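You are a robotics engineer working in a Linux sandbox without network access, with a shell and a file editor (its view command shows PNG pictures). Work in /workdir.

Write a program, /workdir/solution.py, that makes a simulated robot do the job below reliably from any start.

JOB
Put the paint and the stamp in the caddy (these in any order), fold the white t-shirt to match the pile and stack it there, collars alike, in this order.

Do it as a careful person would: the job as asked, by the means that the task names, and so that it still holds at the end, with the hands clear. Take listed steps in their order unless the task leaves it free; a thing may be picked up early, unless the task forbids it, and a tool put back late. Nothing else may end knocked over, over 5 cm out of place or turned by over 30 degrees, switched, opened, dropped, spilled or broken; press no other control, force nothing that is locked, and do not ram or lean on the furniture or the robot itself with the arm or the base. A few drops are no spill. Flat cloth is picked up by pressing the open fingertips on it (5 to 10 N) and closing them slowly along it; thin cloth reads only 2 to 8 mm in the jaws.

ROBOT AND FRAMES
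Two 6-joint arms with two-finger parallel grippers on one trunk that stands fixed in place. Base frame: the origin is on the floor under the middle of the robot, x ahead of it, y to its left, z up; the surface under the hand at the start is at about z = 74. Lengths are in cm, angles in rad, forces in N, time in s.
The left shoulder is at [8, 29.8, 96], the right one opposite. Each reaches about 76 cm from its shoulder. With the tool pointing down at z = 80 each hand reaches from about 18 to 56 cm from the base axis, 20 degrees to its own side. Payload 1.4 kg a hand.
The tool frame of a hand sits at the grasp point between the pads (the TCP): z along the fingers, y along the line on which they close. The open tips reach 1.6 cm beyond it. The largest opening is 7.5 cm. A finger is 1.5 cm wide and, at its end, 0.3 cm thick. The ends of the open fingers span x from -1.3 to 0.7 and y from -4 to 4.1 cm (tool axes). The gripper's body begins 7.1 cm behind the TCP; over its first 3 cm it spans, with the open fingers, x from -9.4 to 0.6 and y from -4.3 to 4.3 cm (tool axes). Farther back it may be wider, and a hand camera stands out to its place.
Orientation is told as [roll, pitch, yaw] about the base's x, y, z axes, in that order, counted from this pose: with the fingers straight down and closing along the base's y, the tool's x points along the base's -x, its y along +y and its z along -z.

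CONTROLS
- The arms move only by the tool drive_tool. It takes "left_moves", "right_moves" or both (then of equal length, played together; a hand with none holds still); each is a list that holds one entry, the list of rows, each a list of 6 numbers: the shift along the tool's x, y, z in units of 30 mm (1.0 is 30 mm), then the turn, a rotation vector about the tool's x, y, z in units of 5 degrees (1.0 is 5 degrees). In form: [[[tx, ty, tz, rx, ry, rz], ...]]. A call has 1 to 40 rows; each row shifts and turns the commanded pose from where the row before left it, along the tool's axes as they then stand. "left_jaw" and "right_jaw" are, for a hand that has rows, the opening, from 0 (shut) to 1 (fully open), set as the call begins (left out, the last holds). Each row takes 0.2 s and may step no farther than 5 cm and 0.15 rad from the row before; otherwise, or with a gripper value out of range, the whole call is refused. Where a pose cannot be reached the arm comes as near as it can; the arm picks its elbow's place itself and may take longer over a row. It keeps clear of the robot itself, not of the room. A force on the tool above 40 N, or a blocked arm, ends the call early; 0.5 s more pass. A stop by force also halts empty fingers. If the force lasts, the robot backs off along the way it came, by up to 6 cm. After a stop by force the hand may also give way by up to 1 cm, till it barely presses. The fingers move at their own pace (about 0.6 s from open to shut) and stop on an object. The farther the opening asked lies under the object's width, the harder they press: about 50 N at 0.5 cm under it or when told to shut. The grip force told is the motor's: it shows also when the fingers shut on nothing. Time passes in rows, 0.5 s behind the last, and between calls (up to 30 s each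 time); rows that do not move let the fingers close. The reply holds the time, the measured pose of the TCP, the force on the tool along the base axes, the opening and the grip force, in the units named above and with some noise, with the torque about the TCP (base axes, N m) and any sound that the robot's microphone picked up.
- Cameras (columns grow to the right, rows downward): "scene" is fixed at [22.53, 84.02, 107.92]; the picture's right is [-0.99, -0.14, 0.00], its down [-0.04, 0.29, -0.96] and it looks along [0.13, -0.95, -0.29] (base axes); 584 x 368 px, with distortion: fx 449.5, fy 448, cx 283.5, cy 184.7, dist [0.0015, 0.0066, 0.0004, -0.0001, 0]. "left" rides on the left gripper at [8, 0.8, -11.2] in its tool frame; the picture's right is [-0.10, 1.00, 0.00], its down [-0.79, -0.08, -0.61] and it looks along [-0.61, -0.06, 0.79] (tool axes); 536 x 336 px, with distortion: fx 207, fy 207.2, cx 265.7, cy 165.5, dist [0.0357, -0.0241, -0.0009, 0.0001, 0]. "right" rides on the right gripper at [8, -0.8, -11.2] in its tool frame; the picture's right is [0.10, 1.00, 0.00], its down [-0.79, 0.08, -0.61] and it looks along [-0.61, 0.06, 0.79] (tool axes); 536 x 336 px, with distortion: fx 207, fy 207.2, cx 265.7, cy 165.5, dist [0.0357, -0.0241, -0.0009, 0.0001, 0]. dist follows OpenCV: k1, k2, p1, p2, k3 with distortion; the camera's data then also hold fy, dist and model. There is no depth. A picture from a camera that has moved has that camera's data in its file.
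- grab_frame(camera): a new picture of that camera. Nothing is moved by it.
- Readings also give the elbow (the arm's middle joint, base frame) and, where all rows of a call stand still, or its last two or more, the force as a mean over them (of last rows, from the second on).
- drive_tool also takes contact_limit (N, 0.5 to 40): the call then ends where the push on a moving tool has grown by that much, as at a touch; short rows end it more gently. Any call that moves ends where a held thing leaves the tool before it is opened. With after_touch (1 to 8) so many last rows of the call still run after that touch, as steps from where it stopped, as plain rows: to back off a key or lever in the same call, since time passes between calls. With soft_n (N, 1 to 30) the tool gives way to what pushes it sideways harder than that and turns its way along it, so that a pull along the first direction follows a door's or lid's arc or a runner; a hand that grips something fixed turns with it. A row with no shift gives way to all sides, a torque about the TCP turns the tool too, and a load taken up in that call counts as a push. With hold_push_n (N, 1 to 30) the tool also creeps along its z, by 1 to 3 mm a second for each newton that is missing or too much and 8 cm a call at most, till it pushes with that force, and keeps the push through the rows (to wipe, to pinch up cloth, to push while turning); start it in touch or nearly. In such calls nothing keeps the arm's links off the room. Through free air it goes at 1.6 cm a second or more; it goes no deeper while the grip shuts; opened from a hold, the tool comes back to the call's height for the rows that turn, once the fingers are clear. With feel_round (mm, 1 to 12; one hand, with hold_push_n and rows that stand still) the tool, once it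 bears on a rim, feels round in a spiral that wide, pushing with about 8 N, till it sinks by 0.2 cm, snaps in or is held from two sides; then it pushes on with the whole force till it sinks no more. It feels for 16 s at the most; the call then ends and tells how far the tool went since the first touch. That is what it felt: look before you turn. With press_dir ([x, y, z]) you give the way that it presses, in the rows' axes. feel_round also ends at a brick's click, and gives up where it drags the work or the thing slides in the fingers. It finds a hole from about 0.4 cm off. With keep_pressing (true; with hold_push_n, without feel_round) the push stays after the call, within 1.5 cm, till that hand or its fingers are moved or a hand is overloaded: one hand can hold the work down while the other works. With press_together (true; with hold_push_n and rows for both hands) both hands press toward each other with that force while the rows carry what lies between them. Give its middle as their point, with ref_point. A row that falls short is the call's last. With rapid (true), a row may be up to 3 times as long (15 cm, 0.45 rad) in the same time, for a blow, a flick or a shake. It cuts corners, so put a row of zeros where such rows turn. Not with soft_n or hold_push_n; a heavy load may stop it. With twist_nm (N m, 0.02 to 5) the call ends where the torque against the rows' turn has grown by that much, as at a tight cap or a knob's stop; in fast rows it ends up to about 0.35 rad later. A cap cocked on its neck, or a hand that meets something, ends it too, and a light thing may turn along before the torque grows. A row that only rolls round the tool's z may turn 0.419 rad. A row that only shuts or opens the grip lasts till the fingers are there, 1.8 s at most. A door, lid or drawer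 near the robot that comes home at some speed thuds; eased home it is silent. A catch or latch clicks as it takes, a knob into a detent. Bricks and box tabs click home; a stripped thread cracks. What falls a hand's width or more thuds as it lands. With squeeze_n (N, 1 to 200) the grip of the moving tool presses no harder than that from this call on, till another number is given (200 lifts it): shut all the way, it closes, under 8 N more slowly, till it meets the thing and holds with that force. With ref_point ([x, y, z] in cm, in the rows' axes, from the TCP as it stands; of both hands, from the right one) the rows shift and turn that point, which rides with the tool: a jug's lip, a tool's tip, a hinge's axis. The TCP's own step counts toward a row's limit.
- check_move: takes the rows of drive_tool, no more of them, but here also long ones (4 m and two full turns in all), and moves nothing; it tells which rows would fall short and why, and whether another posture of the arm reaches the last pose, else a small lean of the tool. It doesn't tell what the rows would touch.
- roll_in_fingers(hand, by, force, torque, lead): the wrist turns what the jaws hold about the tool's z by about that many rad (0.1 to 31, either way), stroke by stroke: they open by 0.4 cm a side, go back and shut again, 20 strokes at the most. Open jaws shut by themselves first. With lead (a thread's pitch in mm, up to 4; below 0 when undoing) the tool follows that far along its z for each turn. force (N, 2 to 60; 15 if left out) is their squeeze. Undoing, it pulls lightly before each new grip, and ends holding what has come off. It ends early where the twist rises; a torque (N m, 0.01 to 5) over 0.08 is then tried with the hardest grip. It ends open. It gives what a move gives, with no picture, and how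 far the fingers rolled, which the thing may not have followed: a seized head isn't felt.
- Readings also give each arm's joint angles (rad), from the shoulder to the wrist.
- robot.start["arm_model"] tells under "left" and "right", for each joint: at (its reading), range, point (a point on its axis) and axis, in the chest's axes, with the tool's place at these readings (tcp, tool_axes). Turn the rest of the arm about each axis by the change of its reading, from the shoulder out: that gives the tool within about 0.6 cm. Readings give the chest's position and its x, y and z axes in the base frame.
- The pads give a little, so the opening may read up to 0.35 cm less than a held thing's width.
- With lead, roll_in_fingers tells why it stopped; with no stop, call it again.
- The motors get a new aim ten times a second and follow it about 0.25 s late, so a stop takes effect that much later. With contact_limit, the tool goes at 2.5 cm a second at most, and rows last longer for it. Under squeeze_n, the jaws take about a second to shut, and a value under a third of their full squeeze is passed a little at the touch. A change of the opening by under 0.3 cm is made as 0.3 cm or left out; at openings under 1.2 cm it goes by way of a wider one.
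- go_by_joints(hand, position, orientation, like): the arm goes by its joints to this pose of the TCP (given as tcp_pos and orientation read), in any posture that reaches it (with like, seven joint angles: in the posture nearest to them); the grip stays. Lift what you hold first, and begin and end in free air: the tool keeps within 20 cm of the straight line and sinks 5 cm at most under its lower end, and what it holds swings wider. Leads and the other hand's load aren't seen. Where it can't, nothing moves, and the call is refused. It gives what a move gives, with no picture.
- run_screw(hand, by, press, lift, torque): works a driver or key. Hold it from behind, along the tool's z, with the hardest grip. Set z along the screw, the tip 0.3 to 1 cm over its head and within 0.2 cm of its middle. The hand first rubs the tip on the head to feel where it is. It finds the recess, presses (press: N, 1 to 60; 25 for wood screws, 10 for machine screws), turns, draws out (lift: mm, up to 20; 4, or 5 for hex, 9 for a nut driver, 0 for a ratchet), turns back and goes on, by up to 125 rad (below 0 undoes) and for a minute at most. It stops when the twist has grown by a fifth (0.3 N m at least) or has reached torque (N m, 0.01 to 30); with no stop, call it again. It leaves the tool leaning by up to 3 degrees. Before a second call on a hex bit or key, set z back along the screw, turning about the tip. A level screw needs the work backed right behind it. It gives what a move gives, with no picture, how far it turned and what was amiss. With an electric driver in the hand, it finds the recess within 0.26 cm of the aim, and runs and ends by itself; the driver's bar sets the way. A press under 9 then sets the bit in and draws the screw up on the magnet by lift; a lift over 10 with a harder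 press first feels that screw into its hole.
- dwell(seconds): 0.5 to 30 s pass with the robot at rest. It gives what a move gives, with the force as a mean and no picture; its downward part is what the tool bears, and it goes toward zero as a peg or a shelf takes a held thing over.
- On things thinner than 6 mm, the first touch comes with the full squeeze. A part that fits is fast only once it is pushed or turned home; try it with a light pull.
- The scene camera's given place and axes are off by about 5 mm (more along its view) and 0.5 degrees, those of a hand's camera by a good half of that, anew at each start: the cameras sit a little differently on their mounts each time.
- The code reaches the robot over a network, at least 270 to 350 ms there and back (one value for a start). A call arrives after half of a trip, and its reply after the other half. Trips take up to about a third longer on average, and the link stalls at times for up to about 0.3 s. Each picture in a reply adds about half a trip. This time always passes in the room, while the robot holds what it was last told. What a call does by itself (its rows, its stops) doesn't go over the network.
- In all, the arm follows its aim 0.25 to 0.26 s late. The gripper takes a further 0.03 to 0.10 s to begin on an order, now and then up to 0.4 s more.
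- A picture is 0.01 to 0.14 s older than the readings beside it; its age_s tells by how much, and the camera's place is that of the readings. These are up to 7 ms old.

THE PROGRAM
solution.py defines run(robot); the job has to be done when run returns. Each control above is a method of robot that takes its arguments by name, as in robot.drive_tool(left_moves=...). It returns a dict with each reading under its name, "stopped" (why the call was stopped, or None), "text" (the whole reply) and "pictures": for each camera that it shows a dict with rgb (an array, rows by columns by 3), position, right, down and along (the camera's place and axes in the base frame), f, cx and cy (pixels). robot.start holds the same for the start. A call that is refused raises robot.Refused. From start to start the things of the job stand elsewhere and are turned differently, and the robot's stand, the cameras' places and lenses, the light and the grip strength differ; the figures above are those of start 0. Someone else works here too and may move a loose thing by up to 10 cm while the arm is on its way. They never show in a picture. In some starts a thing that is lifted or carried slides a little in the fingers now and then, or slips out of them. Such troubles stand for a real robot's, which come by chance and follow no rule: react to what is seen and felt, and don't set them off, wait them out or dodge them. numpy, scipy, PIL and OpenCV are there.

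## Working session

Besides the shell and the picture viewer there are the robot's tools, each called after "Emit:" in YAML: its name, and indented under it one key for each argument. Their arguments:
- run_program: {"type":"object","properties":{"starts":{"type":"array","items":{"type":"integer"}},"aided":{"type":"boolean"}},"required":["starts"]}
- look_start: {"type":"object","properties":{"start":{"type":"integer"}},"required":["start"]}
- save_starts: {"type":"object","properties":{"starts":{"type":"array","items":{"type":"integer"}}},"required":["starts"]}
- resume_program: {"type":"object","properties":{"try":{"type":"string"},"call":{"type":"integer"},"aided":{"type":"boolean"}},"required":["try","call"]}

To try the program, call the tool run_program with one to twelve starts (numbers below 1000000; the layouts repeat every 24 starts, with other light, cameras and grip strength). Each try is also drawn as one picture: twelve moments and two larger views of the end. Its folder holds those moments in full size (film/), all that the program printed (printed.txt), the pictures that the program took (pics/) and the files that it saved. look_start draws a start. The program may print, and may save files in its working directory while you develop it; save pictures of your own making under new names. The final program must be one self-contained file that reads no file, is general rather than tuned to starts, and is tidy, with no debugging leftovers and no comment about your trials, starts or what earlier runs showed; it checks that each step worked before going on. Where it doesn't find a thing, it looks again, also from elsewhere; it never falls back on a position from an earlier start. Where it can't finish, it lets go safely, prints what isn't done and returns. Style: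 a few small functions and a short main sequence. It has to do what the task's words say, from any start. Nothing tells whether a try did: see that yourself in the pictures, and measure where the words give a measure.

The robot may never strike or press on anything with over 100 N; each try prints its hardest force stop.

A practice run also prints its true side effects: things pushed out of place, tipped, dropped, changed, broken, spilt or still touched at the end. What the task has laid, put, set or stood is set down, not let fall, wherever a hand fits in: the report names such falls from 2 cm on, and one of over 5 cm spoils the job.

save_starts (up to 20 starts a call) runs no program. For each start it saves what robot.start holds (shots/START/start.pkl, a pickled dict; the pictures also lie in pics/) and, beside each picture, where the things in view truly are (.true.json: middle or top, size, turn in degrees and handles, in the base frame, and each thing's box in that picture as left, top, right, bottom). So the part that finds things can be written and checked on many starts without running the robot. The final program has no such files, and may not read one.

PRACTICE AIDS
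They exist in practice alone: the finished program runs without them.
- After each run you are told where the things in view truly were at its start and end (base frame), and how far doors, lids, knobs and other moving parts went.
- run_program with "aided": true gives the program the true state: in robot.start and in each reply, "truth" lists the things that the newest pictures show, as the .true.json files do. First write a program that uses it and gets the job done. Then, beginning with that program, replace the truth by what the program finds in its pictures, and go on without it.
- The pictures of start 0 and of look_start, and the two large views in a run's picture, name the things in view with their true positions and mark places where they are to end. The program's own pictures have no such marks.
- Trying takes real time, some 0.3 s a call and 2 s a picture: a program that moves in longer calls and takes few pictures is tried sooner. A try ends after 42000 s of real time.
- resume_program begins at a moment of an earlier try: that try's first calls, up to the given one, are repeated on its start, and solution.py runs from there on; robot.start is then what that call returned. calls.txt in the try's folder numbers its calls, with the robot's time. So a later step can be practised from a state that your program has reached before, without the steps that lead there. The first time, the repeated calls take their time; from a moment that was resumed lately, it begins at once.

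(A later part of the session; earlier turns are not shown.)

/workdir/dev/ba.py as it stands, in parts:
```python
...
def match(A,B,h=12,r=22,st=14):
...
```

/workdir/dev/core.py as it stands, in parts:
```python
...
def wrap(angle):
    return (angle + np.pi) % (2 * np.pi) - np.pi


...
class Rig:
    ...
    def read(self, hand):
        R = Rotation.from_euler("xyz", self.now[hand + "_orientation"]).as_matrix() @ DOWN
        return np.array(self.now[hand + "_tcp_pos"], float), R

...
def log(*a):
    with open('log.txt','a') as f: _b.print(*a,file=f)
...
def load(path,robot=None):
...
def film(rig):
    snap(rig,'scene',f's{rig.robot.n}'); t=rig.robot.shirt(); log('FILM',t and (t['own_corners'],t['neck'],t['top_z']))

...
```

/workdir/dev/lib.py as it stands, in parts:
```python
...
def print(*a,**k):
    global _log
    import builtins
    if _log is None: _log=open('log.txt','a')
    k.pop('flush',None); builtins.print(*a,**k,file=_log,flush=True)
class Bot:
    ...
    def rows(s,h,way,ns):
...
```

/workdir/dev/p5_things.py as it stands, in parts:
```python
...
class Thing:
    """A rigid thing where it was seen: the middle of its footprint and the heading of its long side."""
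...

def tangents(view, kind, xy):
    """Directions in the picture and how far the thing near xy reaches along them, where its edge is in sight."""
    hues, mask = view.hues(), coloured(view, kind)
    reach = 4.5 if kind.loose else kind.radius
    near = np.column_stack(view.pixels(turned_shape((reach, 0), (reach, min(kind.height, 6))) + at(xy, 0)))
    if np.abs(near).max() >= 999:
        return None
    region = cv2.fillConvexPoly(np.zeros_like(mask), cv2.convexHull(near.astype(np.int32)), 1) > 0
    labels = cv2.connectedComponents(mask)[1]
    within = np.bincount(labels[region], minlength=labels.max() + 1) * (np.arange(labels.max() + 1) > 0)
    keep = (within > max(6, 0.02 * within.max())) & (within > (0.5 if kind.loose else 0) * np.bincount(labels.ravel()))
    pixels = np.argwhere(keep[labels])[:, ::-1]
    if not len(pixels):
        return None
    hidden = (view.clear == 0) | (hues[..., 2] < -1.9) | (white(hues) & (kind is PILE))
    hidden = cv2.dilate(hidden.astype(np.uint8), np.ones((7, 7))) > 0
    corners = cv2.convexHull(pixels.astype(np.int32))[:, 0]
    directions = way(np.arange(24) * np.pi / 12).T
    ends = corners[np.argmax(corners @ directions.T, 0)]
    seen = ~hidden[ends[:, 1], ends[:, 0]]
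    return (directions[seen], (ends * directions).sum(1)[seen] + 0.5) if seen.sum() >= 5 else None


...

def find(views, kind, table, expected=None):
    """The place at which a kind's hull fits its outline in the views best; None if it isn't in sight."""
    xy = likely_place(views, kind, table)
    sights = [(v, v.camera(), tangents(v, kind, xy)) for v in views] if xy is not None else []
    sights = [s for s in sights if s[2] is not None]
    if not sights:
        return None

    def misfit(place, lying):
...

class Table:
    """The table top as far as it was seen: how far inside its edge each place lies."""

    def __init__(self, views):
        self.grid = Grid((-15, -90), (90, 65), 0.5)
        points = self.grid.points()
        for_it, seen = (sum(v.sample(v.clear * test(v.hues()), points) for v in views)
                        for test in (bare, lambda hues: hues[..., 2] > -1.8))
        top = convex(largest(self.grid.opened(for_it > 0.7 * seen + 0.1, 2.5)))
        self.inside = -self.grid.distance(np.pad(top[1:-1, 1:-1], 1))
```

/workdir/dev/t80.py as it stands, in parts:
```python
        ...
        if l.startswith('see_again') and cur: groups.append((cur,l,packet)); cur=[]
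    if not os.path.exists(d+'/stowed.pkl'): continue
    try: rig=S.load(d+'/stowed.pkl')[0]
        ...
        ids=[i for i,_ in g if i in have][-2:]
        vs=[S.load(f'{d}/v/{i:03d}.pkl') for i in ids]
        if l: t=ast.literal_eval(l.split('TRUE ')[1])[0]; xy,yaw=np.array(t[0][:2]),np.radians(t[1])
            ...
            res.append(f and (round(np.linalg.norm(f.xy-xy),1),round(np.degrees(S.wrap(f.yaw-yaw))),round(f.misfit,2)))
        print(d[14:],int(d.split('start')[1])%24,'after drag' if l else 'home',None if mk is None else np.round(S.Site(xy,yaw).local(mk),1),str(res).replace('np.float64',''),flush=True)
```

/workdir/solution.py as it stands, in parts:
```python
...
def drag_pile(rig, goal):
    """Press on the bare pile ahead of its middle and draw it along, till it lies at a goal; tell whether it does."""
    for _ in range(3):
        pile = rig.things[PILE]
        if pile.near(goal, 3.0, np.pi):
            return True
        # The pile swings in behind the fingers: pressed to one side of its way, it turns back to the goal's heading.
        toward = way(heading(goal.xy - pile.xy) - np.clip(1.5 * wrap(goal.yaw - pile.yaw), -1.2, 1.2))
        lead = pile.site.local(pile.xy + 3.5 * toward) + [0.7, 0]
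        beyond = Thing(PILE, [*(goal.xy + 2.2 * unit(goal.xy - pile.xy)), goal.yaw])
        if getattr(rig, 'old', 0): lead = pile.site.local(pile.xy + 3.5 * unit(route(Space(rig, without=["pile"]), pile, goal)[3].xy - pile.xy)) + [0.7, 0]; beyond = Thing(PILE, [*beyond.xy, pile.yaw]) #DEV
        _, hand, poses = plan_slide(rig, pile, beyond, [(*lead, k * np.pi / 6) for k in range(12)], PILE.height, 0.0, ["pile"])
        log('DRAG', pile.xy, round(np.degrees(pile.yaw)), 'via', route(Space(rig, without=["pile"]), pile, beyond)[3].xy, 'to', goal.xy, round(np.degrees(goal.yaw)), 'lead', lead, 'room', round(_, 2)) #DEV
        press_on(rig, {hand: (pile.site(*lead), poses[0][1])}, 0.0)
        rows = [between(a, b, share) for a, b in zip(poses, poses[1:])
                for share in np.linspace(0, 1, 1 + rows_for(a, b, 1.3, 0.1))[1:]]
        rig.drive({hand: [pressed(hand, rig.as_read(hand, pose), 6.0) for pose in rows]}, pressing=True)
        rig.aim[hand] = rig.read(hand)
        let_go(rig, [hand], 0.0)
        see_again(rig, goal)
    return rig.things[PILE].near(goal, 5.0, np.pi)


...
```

```bash
cd /workdir; ls runs | tail -13 | tr '\n' ' '; wc -l solution.py; grep -c "def askew" dev/p5_things.py; for s in 5 53 7 77 149 55 79; do echo "== $s"; grep -h "^DRAG\|^see_again\|^HOME" runs/042_start$s/log.txt | head -${N:-14} | sed 's/array//g; s/np.float64//g; s/, 7[57]\.[0-9]\]/]/g; s/  */ /g; s/see_again/   see/' | cut -c1-150; done
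```

```text
041_start323 042_start149 042_start186 042_start21 042_start5 042_start53 042_start55 042_start7 042_start72 042_start75 042_start77 042_start79 042_start94 2267 solution.py
1
== 5
HOME [ 6.89 -51.88] -33 0.54 TRUE [([6.5, -51.1], -38.0), ([8.0, -51.3], -41.0)]
DRAG [ 6.89 -51.88] 327 via [ 29. -64.] to [ 40. -28.] 327 lead [4.16 0.51] room 0.37
   see (([ 42.06, -32.21]), 33, 0.45) TRUE [([42.3, -32.3], 32.0), ([43.1, -31.7], 29.0)]
DRAG [ 42.06 -32.21] 33 via [ 39.03 -26.02] to [ 40. -28.] 327 lead [1.09 3.48] room 0.08
   see (([ 39.96, -27.07]), 51, 0.41) TRUE [([41.0, -27.1], 48.0), ([41.4, -25.9], 45.0)]
DRAG [ 39.96 -27.07] 51 via [ 37. -54.] to [ 6.89 -51.88] 327 lead [-2.26 -1.87] room 0.35
   see (([ 7.35, -54.11]), 41, 0.43) TRUE [([7.4, -53.5], 45.0), ([8.0, -52.6], 41.0)]
DRAG [ 7.35 -54.11] 41 via [ 51. -42.] to [ 38. -22.] 41 lead [ 3.86 -1.5 ] room 0.11
   see (([ 40.68, -22.47]), 73, 0.38) TRUE [([41.5, -22.3], 70.0), ([41.6, -21.3], 67.0)]
DRAG [ 40.68 -22.47] 73 via [ 33. -64.] to [ 6.89 -51.88] 327 lead [-2.78 -0.37] room 0.24
   see (([ 7.23, -54.89]), 57, 0.49) TRUE [([7.3, -53.9], 59.0), ([7.2, -52.2], 55.0)]
DRAG [ 7.23 -54.89] 57 via [ 6.65 -49.69] to [ 6.89 -51.88] 327 lead [3.39 2.23] room 0.08
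   see None TRUE [([7.2, -50.8], 60.0), ([7.1, -49.2], 56.0)]
   see None TRUE [([7.2, -50.8], 60.0), ([7.1, -49.2], 56.0)]
== 53
HOME [ 6.22 -52.1 ] -38 0.42 TRUE [([6.5, -51.1], -38.0), ([8.0, -51.3], -41.0)]
DRAG [ 6.22 -52.1 ] 322 via [ 21. -62.] to [ 40. -32.] 322 lead [ 4.15 -0.56] room 0.41
   see (([ 39.82, -34.96]), 21, 0.46) TRUE [([39.9, -34.9], 22.0), ([40.2, -34.0], 20.0)]
DRAG [ 39.82 -34.96] 381 via [ 29. -58.] to [ 6.22 -52.1 ] 322 lead [-1.84 -2.41] room 0.36
   see (([ 4.51, -54.99]), -66, 0.8) TRUE [([5.6, -53.4], 16.0), ([6.1, -52.6], 13.0)]
   see (([ 5.53, -54.21]), 15, 0.41) TRUE [([5.6, -53.4], 16.0), ([6.1, -52.6], 13.0)]
DRAG [ 5.53 -54.21] 15 via [ 45. -48.] to [ 36. -18.] 15 lead [ 4. -1.17] room 0.38
   see (([ 38.81, -19.75]), 80, 0.36) TRUE [([39.7, -20.1], 76.0), ([39.8, -19.3], 72.0)]
DRAG [ 38.81 -19.75] 80 via [ 34.13 -16.84] to [ 36. -18.] 15 lead [1.99 3.25] room 0.11
   see (([ 35.86, -17.75]), 82, 0.35) TRUE [([36.7, -17.7], 78.0), ([36.7, -16.9], 75.0)]
DRAG [ 35.86 -17.75] 82 via [ 27. -62.] to [ 6.22 -52.1 ] 322 lead [-2.79 0.19] room -0.0
   see (([ 34.06, -33.62]), 75, 0.29) TRUE [([33.7, -33.9], 76.0), ([33.7, -33.0], 73.0)]
   see (([ 34.53, -33.53]), 76, 0.13) TRUE [([33.7, -33.9], 76.0), ([33.7, -33.0], 73.0)]
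DRAG [ 33.4 -34.12] 76 via [ 21. -62.] to [ 6.22 -52.1 ] 322 lead [-2.75 0.6 ] room 0.15
== 7
HOME [ 18.92 -48.1 ] -60 0.49 TRUE [([18.8, -47.7], -59.0), ([19.4, -48.4], -62.0)]
DRAG [ 18.92 -48.1 ] 300 via [ 23. -48.] to [ 40. -40.] 300 lead [2.38 3.07] room 0.02
   see (([ 41.18, -42.48]), -27, 0.31) TRUE [([41.5, -42.1], -26.0), ([42.8, -42.1], -28.0)]
DRAG [ 41.18 -42.48] 333 via [ 23. -50.] to [ 18.92 -48.1 ] 300 lead [-1.47 -2.75] room 0.03
   see (([ 18.96, -49.26]), -31, 0.48) TRUE [([18.7, -49.0], -36.0), ([20.3, -49.0], -39.0)]
DRAG [ 18.96 -49.26] 329 via [ 23. -50.] to [ 40. -32.] 329 lead [3.96 1.26] room 0.0
   see (([ 39.59, -35.08]), -7, 0.42) TRUE [([40.0, -34.8], -7.0), ([40.6, -34.5], -10.0)]
DRAG [ 39.59 -35.08] -7 via [ 40.29 -29.82] to [ 40. -32.] 329 lead [0.74 3.5 ] room 0.0
   see (([ 39.47, -35.36]), -6, 0.28) TRUE [([39.9, -34.9], -7.0), ([40.6, -34.6], -9.0)]
DRAG [ 39.47 -35.36] 354 via [ 40.34 -29.83] to [ 40. -32.] 329 lead [0.87 3.5 ] room 0.0
   see (([ 39.46, -35.36]), -6, 0.36) TRUE [([39.9, -34.9], -7.0), ([40.6, -34.6], -9.0)]
DRAG [ 39.46 -35.36] 354 via [ 27. -58.] to [ 18.92 -48.1 ] 300 lead [-2.07 -2.14] room 0.01
   see (([ 20.16, -51.71]), -17, 0.53) TRUE [([19.0, -50.8], -26.0), ([20.4, -50.5], -28.0)]
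DRAG [ 20.16 -51.71] 343 via [ 18.2 -46.02] to [ 18.92 -48.1 ] 300 lead [-1.35 2.84] room -0.02
== 77
HOME [ 6.81 -51.74] -33 0.52 TRUE [([6.5, -51.1], -38.0), ([8.0, -51.3], -41.0)]
DRAG [ 6.81 -51.74] -33 via [ 23. -62.] to [ 40. -28.] -33 lead [1.95 3.27] room 0.12
   see (([ 43.57, -29.96]), 21, 0.33) TRUE [([44.1, -29.9], 20.0), ([44.4, -29.0], 18.0)]
DRAG [ 43.57 -29.96] 21 via [ 38.07 -26.94] to [ 40. -28.] -33 lead [-2.61 -1.14] room 0.01
   see (([ 38.06, -25.96]), 6, 0.44) TRUE [([38.6, -25.7], 5.0), ([39.1, -25.2], 3.0)]
DRAG [ 38.06 -25.96] 366 via [ 29. -56.] to [ 6.81 -51.74] -33 lead [ 0.86 -3.5 ] room 0.1
   see (([ 7.72, -53.98]), -50, 0.44) TRUE [([7.5, -53.7], -56.0), ([8.1, -54.5], -58.0)]
DRAG [ 7.72 -53.98] 310 via [ 13. -62.] to [ 40. -38.] 310 lead [1.5 3.41] room 0.17
   see (([ 39.42, -37.84]), -55, 0.18) TRUE [([39.8, -37.7], -55.0), ([40.4, -38.6], -57.0)]
DRAG [ 39.42 -37.84] 305 via [ 17. -64.] to [ 6.81 -51.74] -33 lead [-1.75 -2.5 ] room 0.13
   see (([ 5.98, -53. ]), -26, 0.64) TRUE [([6.0, -52.8], -30.0), ([7.6, -52.6], -32.0)]
DRAG [ 5.98 -53. ] 334 via [ 19. -62.] to [ 40. -26.] 334 lead [2.24 3.15] room 0.17
   see (([ 40.08, -26.37]), -23, 0.42) TRUE [([40.6, -26.2], -21.0), ([41.6, -26.3], -23.0)]
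   see (([ 40.25, -27.03]), -20, 0.46) TRUE [([40.9, -26.4], -21.0), ([41.7, -26.3], -23.0)]
== 149
HOME [ 6.55 -51.38] -33 0.53 TRUE [([6.5, -51.1], -38.0), ([8.0, -51.3], -41.0)]
DRAG [ 6.55 -51.38] 327 via [ 29. -64.] to [ 40. -28.] 327 lead [2.03 3.24] room 0.13
   see (([ 44.61, -30.29]), 22, 0.39) TRUE [([45.1, -30.1], 22.0), ([45.4, -29.3], 20.0)]
DRAG [ 44.61 -30.29] 382 via [ 38.03 -27.02] to [ 40. -28.] 327 lead [-2.57 -1.24] room 0.01
   see (([ 38.33, -26.42]), 3, 0.5) TRUE [([38.6, -25.9], 3.0), ([39.1, -25.5], 0.0)]
DRAG [ 38.33 -26.42] 363 via [ 49. -48.] to [ 6.55 -51.38] 327 lead [ 0.64 -3.5 ] room 0.34
   see (([ 6.17, -52.76]), -30, 0.63) TRUE [([6.3, -52.2], -32.0), ([7.9, -52.0], -35.0)]
DRAG [ 6.17 -52.76] 330 via [ 27. -62.] to [ 40. -28.] 330 lead [2.1 3.21] room 0.15
   see (([ 40.53, -28.14]), -30, 0.34) TRUE [([41.1, -27.7], -29.0), ([42.6, -27.5], -32.0)]
DRAG [ 40.53 -28.14] 330 via [ 29. -62.] to [ 6.55 -51.38] 327 lead [-0.57 -3.26] room 0.14
   see (([ 6.32, -52.76]), -23, 0.67) TRUE [([6.2, -52.5], -27.0), ([7.7, -52.2], -30.0)]
DRAG [ 6.32 -52.76] -23 via [ 29. -62.] to [ 38. -24.] -23 lead [2.19 3.17] room 0.17
   see (([ 38.67, -24.36]), -19, 0.4) TRUE [([39.2, -24.0], -17.0), ([40.0, -24.1], -20.0)]
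   see (([ 39.37, -24.51]), -20, 0.39) TRUE [([39.2, -24.0], -17.0), ([40.0, -24.1], -20.0)]
== 55
HOME [ 18.89 -48.06] -57 0.46 TRUE [([18.8, -47.7], -59.0), ([19.4, -48.4], -62.0)]
DRAG [ 18.89 -48.06] 303 via [ 23. -48.] to [ 40. -40.] 303 lead [1.44 3.42] room 0.0
   see (([ 40.12, -41.26]), -44, 0.38) TRUE [([40.8, -40.6], -46.0)]
DRAG [ 40.12 -41.26] 316 via [ 23. -54.] to [ 18.89 -48.06] 303 lead [ 0.17 -3.46] room 0.05
   see (([ 18.78, -50.47]), -75, 0.52) TRUE [([19.2, -50.0], -76.0)]
DRAG [ 18.78 -50.47] 285 via [ 21. -50.] to [ 38. -38.] 285 lead [-0.4 3.32] room 0.0
   see (([ 37.92, -36.95]), -74, 0.25) TRUE [([38.3, -36.8], -74.0), ([38.8, -37.3], -76.0)]
DRAG [ 37.92 -36.95] 286 via [ 35. -38.] to [ 18.89 -48.06] 303 lead [ 0. -3.43] room -0.01
   see (([ 18.69, -48.57]), -61, 0.43) TRUE [([18.4, -48.1], -63.0), ([18.9, -48.8], -65.0)]
DRAG [ 18.69 -48.57] 299 via [ 23. -50.] to [ 38. -40.] 299 lead [1. 3.49] room 0.0
   see (([ 37.59, -39.96]), -61, 0.2) TRUE [([37.9, -39.8], -62.0), ([38.4, -40.5], -64.0)]
   see (([ 38.06, -40.49]), -62, 0.04) TRUE [([38.3, -40.4], -63.0)]
   see (([ 38.64, -41.02]), -62, 0.08) TRUE [([38.6, -41.0], -63.0)]
   see (([ 40.48, -41.06]), -78, 0.54) TRUE [([39.7, -40.4], -63.0)]
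== 79
HOME [ 18.79 -48.18] -57 0.44 TRUE [([18.8, -47.7], -59.0), ([19.4, -48.4], -62.0)]
DRAG [ 18.79 -48.18] -57 via [ 21. -48.] to [ 40. -40.] -57 lead [1.42 3.43] room 0.01
   see (([ 39.46, -41.53]), -45, 0.32) TRUE [([40.1, -41.0], -46.0), ([40.9, -41.6], -49.0)]
DRAG [ 39.46 -41.53] 315 via [ 21. -50.] to [ 18.79 -48.18] -57 lead [ 0.15 -3.46] room 0.04
   see (([ 18.81, -50. ]), -68, 0.41) TRUE [([19.2, -49.4], -67.0), ([20.2, -49.7], -70.0)]
DRAG [ 18.81 -50. ] 292 via [ 21. -50.] to [ 40. -38.] 292 lead [0.22 3.47] room -0.0
   see (([ 40.39, -37.01]), -66, 0.16) TRUE [([41.0, -36.7], -65.0), ([41.8, -37.2], -67.0)]
DRAG [ 40.39 -37.01] 294 via [ 23. -48.] to [ 18.79 -48.18] -57 lead [ 0.08 -3.44] room -0.0
   see (([ 19.24, -49.36]), -62, 0.51) TRUE [([19.1, -48.5], -64.0), ([20.0, -49.0], -66.0)]
DRAG [ 19.24 -49.36] 298 via [ 39.97 -39.02] to [ 38. -40.] 298 lead [0.77 3.5 ] room -0.01
   see (([ 37.43, -39.42]), -63, 0.22) TRUE [([38.0, -39.1], -64.0), ([38.9, -39.6], -66.0)]
   see (([ 37.83, -39.89]), -62, 0.13) TRUE [([38.3, -39.6], -64.0), ([39.2, -40.1], -66.0)]
   see (([ 38.29, -40.46]), -62, 0.12) TRUE [([38.7, -40.2], -64.0), ([39.5, -40.7], -66.0)]
   see (([ 40.11, -39.79]), -72, 0.24) TRUE [([38.9, -40.1], -64.0), ([39.8, -40.5], -66.0)]
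```

```bash
cd /workdir; for s in 75 21 94; do echo "== $s"; grep -h "^DRAG\|^see_again\|^HOME" runs/042_start$s/log.txt | head -15 | sed 's/array//g; s/np.float64//g; s/, 7[57]\.[0-9]\]/]/g; s/  */ /g; s/see_again/   see/' | cut -c1-120; done; for s in 79 94; do echo == $s; grep -n -i -B2 "stop" runs/042_start$s/log.txt | cut -c1-330 | head -8; done; echo; grep -c "tour" runs/042_start{94,53,75}/log.txt
```

```text
== 75
HOME [ 5.52 -55.68] -64 0.59 TRUE [([5.5, -54.9], -68.0), ([6.4, -55.2], -70.0)]
DRAG [ 5.52 -55.68] 296 via [ 31. -68.] to [ 40. -38.] 296 lead [0.66 3.5 ] room 0.1
   see (([ 42.51, -40.37]), -33, 0.35) TRUE [([43.1, -40.1], -32.0), ([44.6, -40.0], -35.0)]
DRAG [ 42.51 -40.37] 327 via [ 38.4 -36.49] to [ 40. -38.] 296 lead [-2.15 -2.03] room 0.01
   see (([ 42.62, -40.59]), -33, 0.34) TRUE [([43.2, -40.1], -33.0), ([44.6, -40.0], -35.0)]
DRAG [ 42.62 -40.59] 327 via [ 38.44 -36.45] to [ 40. -38.] 296 lead [-2.2 -1.96] room 0.01
   see (([ 42.67, -40.53]), -34, 0.35) TRUE [([43.2, -40.1], -33.0), ([44.6, -40.0], -35.0)]
DRAG [ 42.67 -40.53] 326 via [ 31. -66.] to [ 5.52 -55.68] 296 lead [ 1.35 -3.44] room 0.18
   see (([ 5.61, -58.3 ]), -75, 0.52) TRUE [([5.4, -57.8], -79.0), ([6.2, -58.0], -81.0)]
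DRAG [ 5.61 -58.3 ] 285 via [ 31. -70.] to [ 40. -40.] 285 lead [-0.06 3.42] room 0.09
   see (([ 41.04, -40.81]), -63, 0.31) TRUE [([41.9, -40.5], -62.0), ([42.6, -41.0], -64.0)]
DRAG [ 41.04 -40.81] 297 via [ 31. -68.] to [ 5.52 -55.68] 296 lead [ 0.49 -3.49] room 0.07
   see (([ 6.42, -57.56]), -69, 0.52) TRUE [([6.2, -57.2], -73.0), ([7.1, -57.3], -75.0)]
DRAG [ 6.42 -57.56] 291 via [ 31. -68.] to [ 40. -38.] 291 lead [0.13 3.45] room 0.1
   see (([ 41.54, -40.04]), -48, 0.31) TRUE [([42.0, -39.5], -47.0), ([42.7, -39.9], -49.0)]
== 21
HOME [ 9.91 -64.01] -36 0.53 TRUE [([9.7, -64.1], -37.0), ([11.3, -64.2], -40.0)]
DRAG [ 9.91 -64.01] -36 via [ 49. -46.] to [ 40. -34.] -36 lead [1.27 3.45] room 0.36
   see (([ 42.47, -35.39]), -20, 0.32) TRUE [([42.9, -34.9], -19.0), ([43.7, -35.1], -21.0)]
DRAG [ 42.47 -35.39] 340 via [ 49. -48.] to [ 9.91 -64.01] -36 lead [ 0.4 -3.49] room 0.4
   see (([ 9.41, -64.22]), -23, 0.38) TRUE [([9.7, -63.5], -24.0), ([11.0, -63.4], -27.0)]
DRAG [ 9.41 -64.22] -23 via [ 59. -42.] to [ 38. -22.] -23 lead [1.38 3.43] room 0.11
   see (([ 39.46, -21.3 ]), -22, 0.31) TRUE [([40.2, -20.7], -22.0), ([41.3, -20.8], -24.0)]
DRAG [ 39.46 -21.3 ] -22 via [ 61. -40.] to [ 9.91 -64.01] -36 lead [ 1.17 -3.47] room 0.13
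   see (([ 12. , -65.07]), -46, 0.33) TRUE [([11.7, -64.9], -50.0), ([12.5, -65.6], -52.0)]
DRAG [ 12. -65.07] 314 via [ 47. -46.] to [ 40. -38.] 314 lead [0.69 3.5 ] room 0.43
   see (([ 41.14, -37.9 ]), -48, 0.34) TRUE [([41.8, -37.5], -47.0), ([42.7, -38.1], -49.0)]
   see (([ 41.34, -37.99]), -48, 0.39) TRUE [([41.8, -37.5], -47.0), ([42.7, -38.1], -49.0)]
   see (([ 41.21, -37.98]), -48, 0.41) TRUE [([41.8, -37.5], -47.0), ([42.7, -38.1], -49.0)]
   see (([ 41.17, -37.92]), -46, 0.44) TRUE [([41.9, -37.4], -47.0), ([42.7, -38.0], -49.0)]
   see (([ 40.56, -38.92]), -46, 0.4) TRUE [([41.0, -38.4], -46.0), ([41.9, -39.0], -48.0)]
== 94
HOME [ 15.29 -58.03] -33 0.49 TRUE [([15.2, -57.6], -39.0), ([16.6, -57.8], -41.0)]
DRAG [ 15.29 -58.03] 327 via [ 21. -58.] to [ 40. -28.] 327 lead [1.08 3.48] room -0.0
   see (([ 21.16, -57.8 ]), -138, 0.11) TRUE [([21.3, -56.7], -39.0), ([22.8, -56.9], -41.0)]
   see (([ 20.21, -58.29]), -37, 0.14) TRUE [([21.3, -56.7], -39.0), ([22.8, -56.9], -41.0)]
DRAG [ 21.42 -56.71] 324 via [ 41.2 -26.15] to [ 40. -28.] 327 lead [0.78 3.5 ] room 0.01
   see (([ 21.11, -57.7 ]), -139, 0.11) TRUE [([21.4, -56.6], -39.0), ([22.8, -56.8], -41.0)]
   see (([ 20.46, -57.81]), -38, 0.19) TRUE [([21.4, -56.6], -39.0), ([22.8, -56.8], -41.0)]
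DRAG [ 21.49 -56.66] 324 via [ 41.19 -26.15] to [ 40. -28.] 327 lead [0.77 3.5 ] room 0.01
   see (([ 21.12, -57.75]), -139, 0.13) TRUE [([21.4, -56.6], -39.0), ([22.8, -56.8], -41.0)]
   see (([ 20.51, -57.76]), -38, 0.2) TRUE [([21.4, -56.6], -39.0), ([22.8, -56.8], -41.0)]
DRAG [ 21.48 -56.92] 324 via [ 19. -58.] to [ 15.29 -58.03] 327 lead [-1.9 -2.34] room 0.22
   see (([ 14.57, -58.19]), -33, 0.46) TRUE [([14.3, -57.8], -38.0), ([15.8, -57.9], -40.0)]
DRAG [ 14.57 -58.19] 327 via [ 21. -58.] to [ 40. -28.] 327 lead [1.16 3.47] room -0.0
   see (([ 21.15, -57.75]), -137, 0.1) TRUE [([21.4, -56.7], -37.0), ([22.9, -56.8], -40.0)]
   see (([ 18.64, -57.67]), -126, 0.27) TRUE [([21.4, -56.7], -37.0), ([22.9, -56.8], -40.0)]
== 79
161-#190 t=427.7 w=1232 push_stack/travel/play | l [25.69 43.77 99.99] F[0.9, 0.2, 1.6] o7.49 g0.1 | r [ 31.62 -26.94  87.03] F[1.7, 1.2, 1.2] o0.0 g36.6
162-#191 t=429.5 w=1236 push_stack/move/play | r [ 31.75 -26.73  76.25] F[-1.3, 0.1, 2.3] o0.0 g36.1
163:#192 t=431.3 w=1247 push_stack/move/play | r [ 33.2  -29.78  76.01] F[-1.4, -0.5, 1.5] o0.0 g0.0 stops so far: 1, the hardest at 40 N stopped in row 4 (right hand): the force on the tool passed its limit at 40 N (the readings are from after the stop); the commanded pose is now the measured one
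164:#193 t=433.2 w=1250 push_stack/move/play | r [ 32.5  -28.96  86.93] F[0.1, 0.1, -2.1] o0.0 g0.0 stops so far: 1, the hardest at 40 N
165:#194 t=438.3 w=1255 see_again/look_at/travel/play | l [25.69 43.77 99.98] F[0.4, -0.3, 0.7] o7.49 g0.0 | r [ 40.71 -40.99  88.88] F[-5.1, 2.0, -0.6] o7.45 g0.0 stops so far: 1, the hardest at 40 N
166:#196 t=441.5 w=1262 see_again/look_at/travel/play | l [25.69 43.77 99.98] F[-0.8, -0.4, -0.4] o7.49 g0.0 | r [ 40.64 -41.09  88.8 ] F[-4.4, 1.3, -0.6] o7.45 g0.0 stops so far: 1, the hardest at 40 N
167-see_again (array([ 38.63, -40.23]), -63, 0.04) TRUE [([38.9, -40.1, 77.1], -64.0), ([39.8, -40.5, 75.0], -66.0)]
168-push 0.08 right [ 46.84 -36.07] 207 1.6 [-0.13 -0.07 -0.99]
== 94
293-#372 t=780.5 w=2107 push_stack/travel/play | l [ 25.67  43.77 100.  ] F[-0.3, 0.2, -0.3] o7.49 g0.1 | r [  7.95 -51.45  86.94] F[-0.6, -2.5, 0.2] o0.0 g34.4
294-#373 t=782.3 w=2111 push_stack/move/play | r [  7.68 -51.55  76.15] F[0.1, -1.6, 2.5] o0.0 g35.1
295:#374 t=784.0 w=2115 push_stack/move/play | r [  7.93 -51.73  76.12] F[0.4, -0.1, 2.3] o0.0 g0.1 stops so far: 1, the hardest at 45 N stopped in row 4 (right hand): the force on the tool passed its limit at 45 N (the readings are from after the stop); the commanded pose is now the measured one
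296:#375 t=786.1 w=2119 push_stack/move/play | r [  9.88 -52.42  86.55] F[1.0, -0.2, -1.2] o0.0 g0.0 stops so far: 1, the hardest at 45 N
297:#376 t=788.8 w=2125 see_again/look_at/travel/play | l [ 25.67  43.77 100.  ] F[-0.4, 0.8, -0.6] o7.49 g0.1 | r [ 23.24 -60.91  89.09] F[-2.0, 4.7, -0.3] o7.46 g0.1 stops so far: 1, the hardest at 45 N
298:#378 t=792.0 w=2131 see_again/look_at/travel/play | l [ 25.67  43.77 100.  ] F[-0.5, 0.6, -0.4] o7.49 g0.0 | r [ 23.37 -60.91  88.95] F[1.3, -1.5, 0.4] o7.46 g0.1 stops so far: 1, the hardest at 45 N
299-see_again (array([ 21.64, -57.39]), -26, 0.39) TRUE [([21.6, -57.4, 77.1], -30.0), ([23.2, -57.3, 75.0], -33.0)]
300-push 0.25 right [ 25.68 -49.12] -116 1.6 [-0.13 -0.27 -0.96]

runs/042_start94/log.txt:44
runs/042_start53/log.txt:22
runs/042_start75/log.txt:22
```

```bash
cd /workdir; python3 - <<'E'
import re,ast,numpy as np,glob
for d in sorted(glob.glob('runs/042_*')):
    last=None; p=None; out=[]
    for l in open(d+'/log.txt'):
        if l.startswith('push '): p=l.split(); p=(float(re.search(r'\] (-?\d+) ([\d.]+) \[',l)[1]),float(re.search(r'\] (-?\d+) ([\d.]+) \[',l)[2]),float(p[1]))
        if l.startswith('see_again'):
            t=ast.literal_eval(l.split('TRUE ')[1]); t=[x for x in t if x[0][2]>76]
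            if not t: continue
            xy=np.array(t[0][0][:2])
            if p and last is not None and p[2]>=0: out.append((p[1],round(float((xy-last)@[np.cos(np.radians(p[0])),np.sin(np.radians(p[0]))]),1)))
            p=None; last=xy
    print(d[9:],out)
E
```

```text
start149 [(0.8, 0.0), (0.8, 1.0), (1.6, 2.1)]
start186 [(0.8, 0.7), (0.8, 0.0), (0.8, 0.1), (1.6, 0.8)]
start21 [(0.8, 0.0), (0.8, 0.0), (0.8, 0.1), (0.8, 1.3), (1.6, 0.4), (1.6, 1.6)]
start5 []
start53 [(0.8, 0.2), (0.8, 0.0), (0.8, 0.0), (1.6, 0.9)]
start55 [(0.8, 0.7), (0.8, 0.7), (0.8, 1.3), (0.8, 0.7), (1.6, 1.6), (1.6, 1.4)]
start7 [(0.8, 0.0), (0.8, 1.2), (1.6, 1.2)]
start72 [(0.8, 0.0), (0.8, 0.0), (0.8, 0.0), (0.8, 2.5), (1.6, 0.0), (1.6, 3.5)]
start75 [(0.8, 5.8), (0.8, 3.4), (0.8, 0.0), (1.6, 3.1)]
start77 [(0.8, 0.4), (0.8, 0.5), (0.8, 0.5), (0.8, 1.2), (1.6, 1.3), (1.6, 2.1)]
start79 [(0.8, 0.6), (0.8, 0.7), (0.8, 0.2), (0.8, 0.0), (1.6, 0.0), (1.6, 1.9)]
start94 [(0.8, 0.0), (0.8, 1.7), (1.6, 0.0), (1.6, 1.8)]
```

```bash
cd /workdir; f(){ grep -A7 "^DRAG" runs/042_start$1/log.txt | sed -n "$2" | grep -v "see_again/" | sed 's/| l \[[^|]*//; s/ w=[0-9]*//; s/  */ /g' | cut -c1-210; }; echo 94; f 94 1,17p; echo 75; f 75 10,17p; python3 - <<'E'
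from PIL import Image
ims=[Image.open(f'/workdir/runs/042_start{s}/film.png') for s in (94,)]
print(ims[0].size)
E
```

```text
94
DRAG [ 15.29 -58.03] 327 via [ 21. -58.] to [ 40. -28.] 327 lead [1.08 3.48] room -0.0
#101 t=225.0 drag_pile/press_on/travel/play | r [ 17.33 -55.28 83.91] F[1.1, 1.3, 1.3] o0.0 g38.6
#102 t=226.0 drag_pile/press_on/move/play | r [ 17.24 -55.2 81.97] F[1.0, -0.2, 3.0] o0.0 g38.4
#103 t=227.9 drag_pile/press_on/play | r [ 17.19 -54.91 79.75] F[0.7, 0.0, 2.6] o0.0 g38.6
#104 t=230.6 drag_pile/play | r [ 23.77 -54.04 79.6 ] F[-1.0, -2.3, 3.7] o0.0 g38.3 right hand out of reach, approached as far as the arm can: row 9 (row 9: the arm would meet the robot's body; short by 1.2 cm 
#105 t=231.6 drag_pile/play | r [ 23.77 -54.04 79.6 ] F[-1.2, -2.6, 4.8] o0.0 g38.8 right hand out of reach, approached as far as the arm can: row 1 (row 1: the arm would meet the robot's body; short by 4.3 cm 
#106 t=232.8 drag_pile/let_go/grip/play | r [ 23.77 -54.04 79.61] F[-1.7, -1.6, 3.3] o0.0 g38.6
#107 t=234.2 drag_pile/let_go/move/play | r [ 23.35 -52.52 86.47] F[-1.2, -0.3, -2.4] o0.0 g38.2
--
DRAG [ 21.42 -56.71] 324 via [ 41.2 -26.15] to [ 40. -28.] 327 lead [0.78 3.5 ] room 0.01
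#122 t=266.2 drag_pile/press_on/travel/play | r [ 23.05 -54.91 83.29] F[-1.2, 0.7, 1.6] o0.0 g38.7
#123 t=267.3 drag_pile/press_on/move/play | r [ 23.04 -54.71 81.7 ] F[0.4, -1.5, 0.0] o0.0 g38.9
#124 t=269.1 drag_pile/press_on/play | r [ 22.98 -54.69 79.61] F[0.7, 0.2, 3.7] o0.0 g38.7
#125 t=276.6 drag_pile/play | r [ 40.65 -24.6 78.19] F[-1.2, -1.1, 0.3] o0.0 g38.4
#126 t=277.6 drag_pile/let_go/grip/play | r [ 40.65 -24.6 78.19] F[-0.9, -1.2, 1.0] o0.0 g38.4
#127 t=279.1 drag_pile/let_go/move/play | r [ 40.76 -24.63 85.91] F[-0.2, 0.1, -2.3] o0.0 g37.9
75
DRAG [ 42.51 -40.37] 327 via [ 38.4 -36.49] to [ 40. -38.] 296 lead [-2.15 -2.03] room 0.01
#138 t=301.5 drag_pile/press_on/travel/play | r [ 38.93 -41.88 83.3 ] F[1.0, -0.7, 2.0] o0.0 g38.4
#139 t=302.6 drag_pile/press_on/move/play | r [ 38.78 -41.86 81.73] F[-2.4, 2.8, 1.0] o0.0 g38.6
#140 t=304.4 drag_pile/press_on/play | r [ 38.74 -41.42 79.42] F[-2.5, 3.2, 4.7] o0.0 g37.9
#141 t=307.0 drag_pile/play | r [ 34.39 -35.55 79.5 ] F[0.9, -1.3, 2.7] o0.0 g38.4
#142 t=308.1 drag_pile/let_go/grip/play | r [ 34.39 -35.54 79.49] F[1.4, -0.6, 2.8] o0.0 g38.1
#143 t=309.7 drag_pile/let_go/move/play | r [ 33.46 -35.33 86.37] F[-0.2, 0.7, -1.8] o0.0 g38.8
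(1280, 1000)
```

```bash
cd /workdir/dev; cat > t81.py <<'E'
"""collect the sightings of run 042"""
import sys,glob,re,os,numpy as np,ast,pickle
os.chdir('/tmp'); sys.path.insert(0,'/workdir'); import solution as S
cases=[]
for d in sorted(glob.glob('/workdir/runs/042_start*')):
    cur=[]; exp=None; have={int(os.path.basename(f)[:-4]) for f in glob.glob(d+'/v/*.pkl')}; kind='drag'
    for l in open(d+'/log.txt'):
        m=re.match(r'#(\d+) t=\S+ w=\S+ (\S+)',l)
        if m:
            if 'see_again/look_at/travel' in m[2]: cur.append(int(m[1])+1)
            elif 'see_again' not in m[2]: cur=[]
        if l.startswith('DRAG'):
            m=re.search(r'to \[\s*(\S+)\s+(\S+?)\s*\] (-?\d+)',l); exp=(float(m[1]),float(m[2]),np.radians(float(m[3]))); kind='drag'
        if l.startswith('push '): kind='push'
        if l.startswith('see_again'):
            t=[x for x in ast.literal_eval(l.split('TRUE ')[1]) if x[0][2]>76]
            if t and cur:
                true=(*t[0][0][:2],np.radians(t[0][1]))
                cases.append((d,[i for i in cur if i in have],true if kind=='push' else exp,true,kind))
            cur=[]
pickle.dump(cases,open('/workdir/dev/cases42.pkl','wb')); print(len(cases))
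E
python3 t81.py; cat > t82.py <<'E'
import sys,os,numpy as np,pickle,importlib.util
os.chdir('/tmp'); sys.path.insert(0,'/workdir'); import solution as S
src=open('/workdir/dev/old/v041/p5_things.py').read(); g=dict(vars(S)); exec(src[src.index('def find('):src.index('class Table')],g); old=g['find']
tables={}; rows=[]
for d,ids,exp,true,kind in pickle.load(open('/workdir/dev/cases42.pkl','rb')):
    if np.hypot(exp[0]-true[0],exp[1]-true[1])>12: continue
    if d not in tables: tables[d]=S.load(d+'/stowed.pkl')[0].table
    vs=[S.load(f'{d}/v/{i:03d}.pkl') for i in ids]; e=S.Thing(S.PILE,exp); r=[]
    for f in (old,S.find):
        t=f(vs,S.PILE,tables[d],e); r+=[np.linalg.norm(t.xy-true[:2]),np.degrees(S.wrap(t.yaw-true[2])),t.misfit] if t else [9,99,9]
    n=sum(len(x[0]) for v in vs if (x:=S.tangents(v,S.PILE,np.array(true[:2]))) is not None)
    rows.append(r+[true[0]<25])
    if r[3]>1.3 or abs(r[4])>7 or r[5]>0.8: print(d[23:],ids,kind,np.round(true[:2]),'old',np.round(r[:3],2),'new',np.round(r[3:],2),'tangents',n,flush=True)
R=np.array(rows)
for name,m in(('home',R[:,6]>0),('work',R[:,6]==0)):
    print(name,m.sum(),'old',np.percentile(abs(R[m,:2]),(50,90),0).round(1).tolist(),'new',np.percentile(abs(R[m,3:5]),(50,90),0).round(1).tolist())
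E
python3 t82.py 2>&1 | cut -c1-160
```

```text
141
186 [168, 170] push [ 49. -14.] old [  0.76 -12.8    0.57] new [1.42 5.06 0.31] tangents 10
186 [184, 186] push [ 49. -14.] old [1.36 4.44 0.31] new [1.32 4.46 0.31] tangents 12
5 [187, 212] drag [  7. -51.] old [ 9 99  9] new [ 9 99  9] tangents 0
5 [237, 262, 287] drag [  7. -51.] old [ 9 99  9] new [ 9 99  9] tangents 0
53 [129, 131] drag [  6. -53.] old [  1.93 -81.73   0.8 ] new [  1.93 -81.72   0.8 ] tangents 29
55 [179, 181] push [ 40. -40.] old [1.1  2.7  0.33] new [  1.02 -15.09   0.54] tangents 10
7 [161, 163] drag [ 19. -51.] old [0.37 2.48 0.6 ] new [1.47 9.23 0.53] tangents 16
7 [171, 173] drag [ 18. -47.] old [  1.36 -36.3    0.82] new [0.83 8.22 0.54] tangents 15
7 [181, 183] drag [ 38. -22.] old [1.42 5.14 0.22] new [1.44 5.14 0.22] tangents 7
7 [189, 191] push [ 38. -22.] old [1.53 4.9  0.21] new [1.53 4.91 0.21] tangents 7
79 [178, 180] push [ 39. -40.] old [0.1  0.77 0.08] new [ 1.25 -7.65  0.24] tangents 5
94 [361, 363] push [ 22. -56.] old [0.37 3.17 0.51] new [0.83 9.41 0.5 ] tangents 15
home 28 old [[0.5, 3.9], [1.5, 77.5]] new [[0.6, 4.0], [1.6, 31.1]]
work 93 old [[0.6, 1.1], [0.9, 4.4]] new [[0.6, 1.1], [1.0, 3.7]]
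```

```bash
cd /workdir; grep -A16 "^DRAG \[  7.23" runs/042_start5/log.txt | sed 's/| l \[[^|]*//; s/ w=[0-9]*//; s/  */ /g; s/approached as far as the arm can//' | cut -c1-230; grep "^plan_slide" runs/042_start5/log.txt | tail -1 | sed 's/array//g; s/np.float64//g; s/  */ /g'; tail -14 runs/042_start5/log.txt | head -2 | cut -c1-300; grep -c "out of reach" runs/042_*/log.txt | tr '\n' ' '
```

```text
DRAG [ 7.23 -54.89] 57 via [ 6.65 -49.69] to [ 6.89 -51.88] 327 lead [3.39 2.23] room 0.08
#156 t=359.1 drag_pile/press_on/travel/play | r [ 7.12 -50.47 83.52] F[-0.3, -0.4, 2.1] o0.0 g35.3
#157 t=360.1 drag_pile/press_on/move/play | r [ 6.99 -50.56 81.89] F[0.0, 0.7, 1.1] o0.0 g35.6
#158 t=362.0 drag_pile/press_on/play | r [ 7.13 -50.83 80.24] F[-0.4, -3.0, 11.1] o0.0 g35.6
#159 t=364.6 drag_pile/play | r [ 6.78 -48.14 80.21] F[1.0, -4.1, 13.7] o0.0 g35.3
#160 t=365.6 drag_pile/let_go/grip/play | r [ 6.78 -48.13 80.21] F[-0.1, -4.6, 11.5] o0.0 g34.9
#161 t=366.9 drag_pile/let_go/move/play | r [ 6.82 -45.13 81.89] F[1.5, -0.2, -1.8] o0.0 g35.4 right hand out of reach, : row 2 (row 2: the arm would meet the robot's body; short by 2.5 cm and 0.0 rad)
#162 t=367.9 drag_pile/let_go/move/play | r [ 6.82 -45.14 81.88] F[0.1, 0.2, -1.7] o0.0 g35.7 right hand out of reach, : row 1 (row 1: the arm would meet the robot's body; short by 3.6 cm and 0.052 rad)
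#163 t=369.5 drag_pile/see_again/look_at/travel/play | r [ 6.71 -45.35 81.92] F[1.3, 0.1, -0.5] o7.5 g0.0 right hand out of reach, : row 1 (row 1: the arm would meet the robot's body; short by 2.5 cm and 0.0 rad)
#164 t=370.5 drag_pile/see_again/look_at/travel/play | r [ 6.71 -45.35 81.92] F[0.2, 0.4, -0.8] o7.5 g0.1 right hand out of reach, : row 1 (row 1: the arm would meet the robot's body; short by 2.5 cm and 0.0 rad)
#165 t=371.6 drag_pile/see_again/look_at/travel/play | r [ 6.71 -45.35 81.92] F[-0.1, 0.7, 0.1] o7.5 g0.1 right hand out of reach, : row 1 (row 1: the arm would meet the robot's body; short by 2.6 cm and 0.0 rad)
#166 t=372.6 drag_pile/see_again/look_at/travel/play | r [ 6.71 -45.35 81.92] F[0.9, 0.1, -0.4] o7.5 g0.1 right hand out of reach, : row 1 (row 1: the arm would meet the robot's body; short by 2.5 cm and 0.0 rad)
#167 t=373.7 drag_pile/see_again/look_at/travel/play | r [ 6.71 -45.36 81.92] F[1.3, 0.3, -0.9] o7.5 g0.1 right hand out of reach, : row 1 (row 1: the arm would meet the robot's body; short by 2.4 cm and 0.0 rad)
#168 t=374.7 drag_pile/see_again/look_at/travel/play | r [ 6.71 -45.36 81.92] F[0.5, 0.4, 0.0] o7.5 g0.0 right hand out of reach, : row 1 (row 1: the arm would meet the robot's body; short by 2.6 cm and 0.0 rad)
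#169 t=375.8 drag_pile/see_again/look_at/travel/play | r [ 6.71 -45.36 81.92] F[0.6, -0.1, -0.5] o7.5 g0.1 right hand out of reach, : row 1 (row 1: the arm would meet the robot's body; short by 2.6 cm and 0.0 rad)
#170 t=376.8 drag_pile/see_again/look_at/travel/play | r [ 6.7 -45.36 81.92] F[0.0, 0.2, 0.8] o7.5 g0.0 right hand out of reach, : row 1 (row 1: the arm would meet the robot's body; short by 3.9 cm and 0.0 rad)
#171 t=377.8 drag_pile/see_again/look_at/travel/play | r [ 6.7 -45.36 81.92] F[0.3, -0.4, -0.3] o7.5 g0.1 right hand out of reach, : row 1 (row 1: the arm would meet the robot's body; short by 2.5 cm and 0.0 rad)
plan_slide ((0.26), (0.08), 'right', ([ 7.23, -50.69, 79.9 ]), ([ 0.01, 0.1 , -1. ]), ([ 6.65, -45.49, 79.9 ]), ([ 6.65, -45.49, 79.9 ]))
#1658 t=1927.8 w=3689 travel/play | l [25.68 43.82 99.99] F[0.5, 0.6, -0.6] o7.5 g0.0 | r [  6.67 -45.32  82.  ] F[0.0, 0.8, 0.5] o7.5 g0.1 right hand out of reach, approached as far as the arm can: row 1 (row 1: the arm would meet the robot's body; short by 2.4 cm and 0.0 rad)
#1659 t=1928.9 w=3690 travel/play | l [ 25.63  43.71 100.05] F[-1.9, -1.4, -1.5] o7.5 g0.0 | r [  6.67 -45.32  82.  ] F[0.1, 0.5, -0.9] o7.5 g0.1 right hand out of reach, approached as far as the arm can: row 1 (row 1: the arm would meet the robot's body; short by 2.6 cm and 0.0 rad)
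runs/042_start149/log.txt:0 runs/042_start186/log.txt:0 runs/042_start21/log.txt:0 runs/042_start5/log.txt:1394 runs/042_start53/log.txt:3 runs/042_start55/log.txt:0 runs/042_start7/log.txt:0 runs/042_start72/log.txt:0 runs/042_start75/log.txt:2 runs/042_start77/log.txt:0 runs/042_start79/log.txt:0 runs/042_start94/log.txt:10 
```

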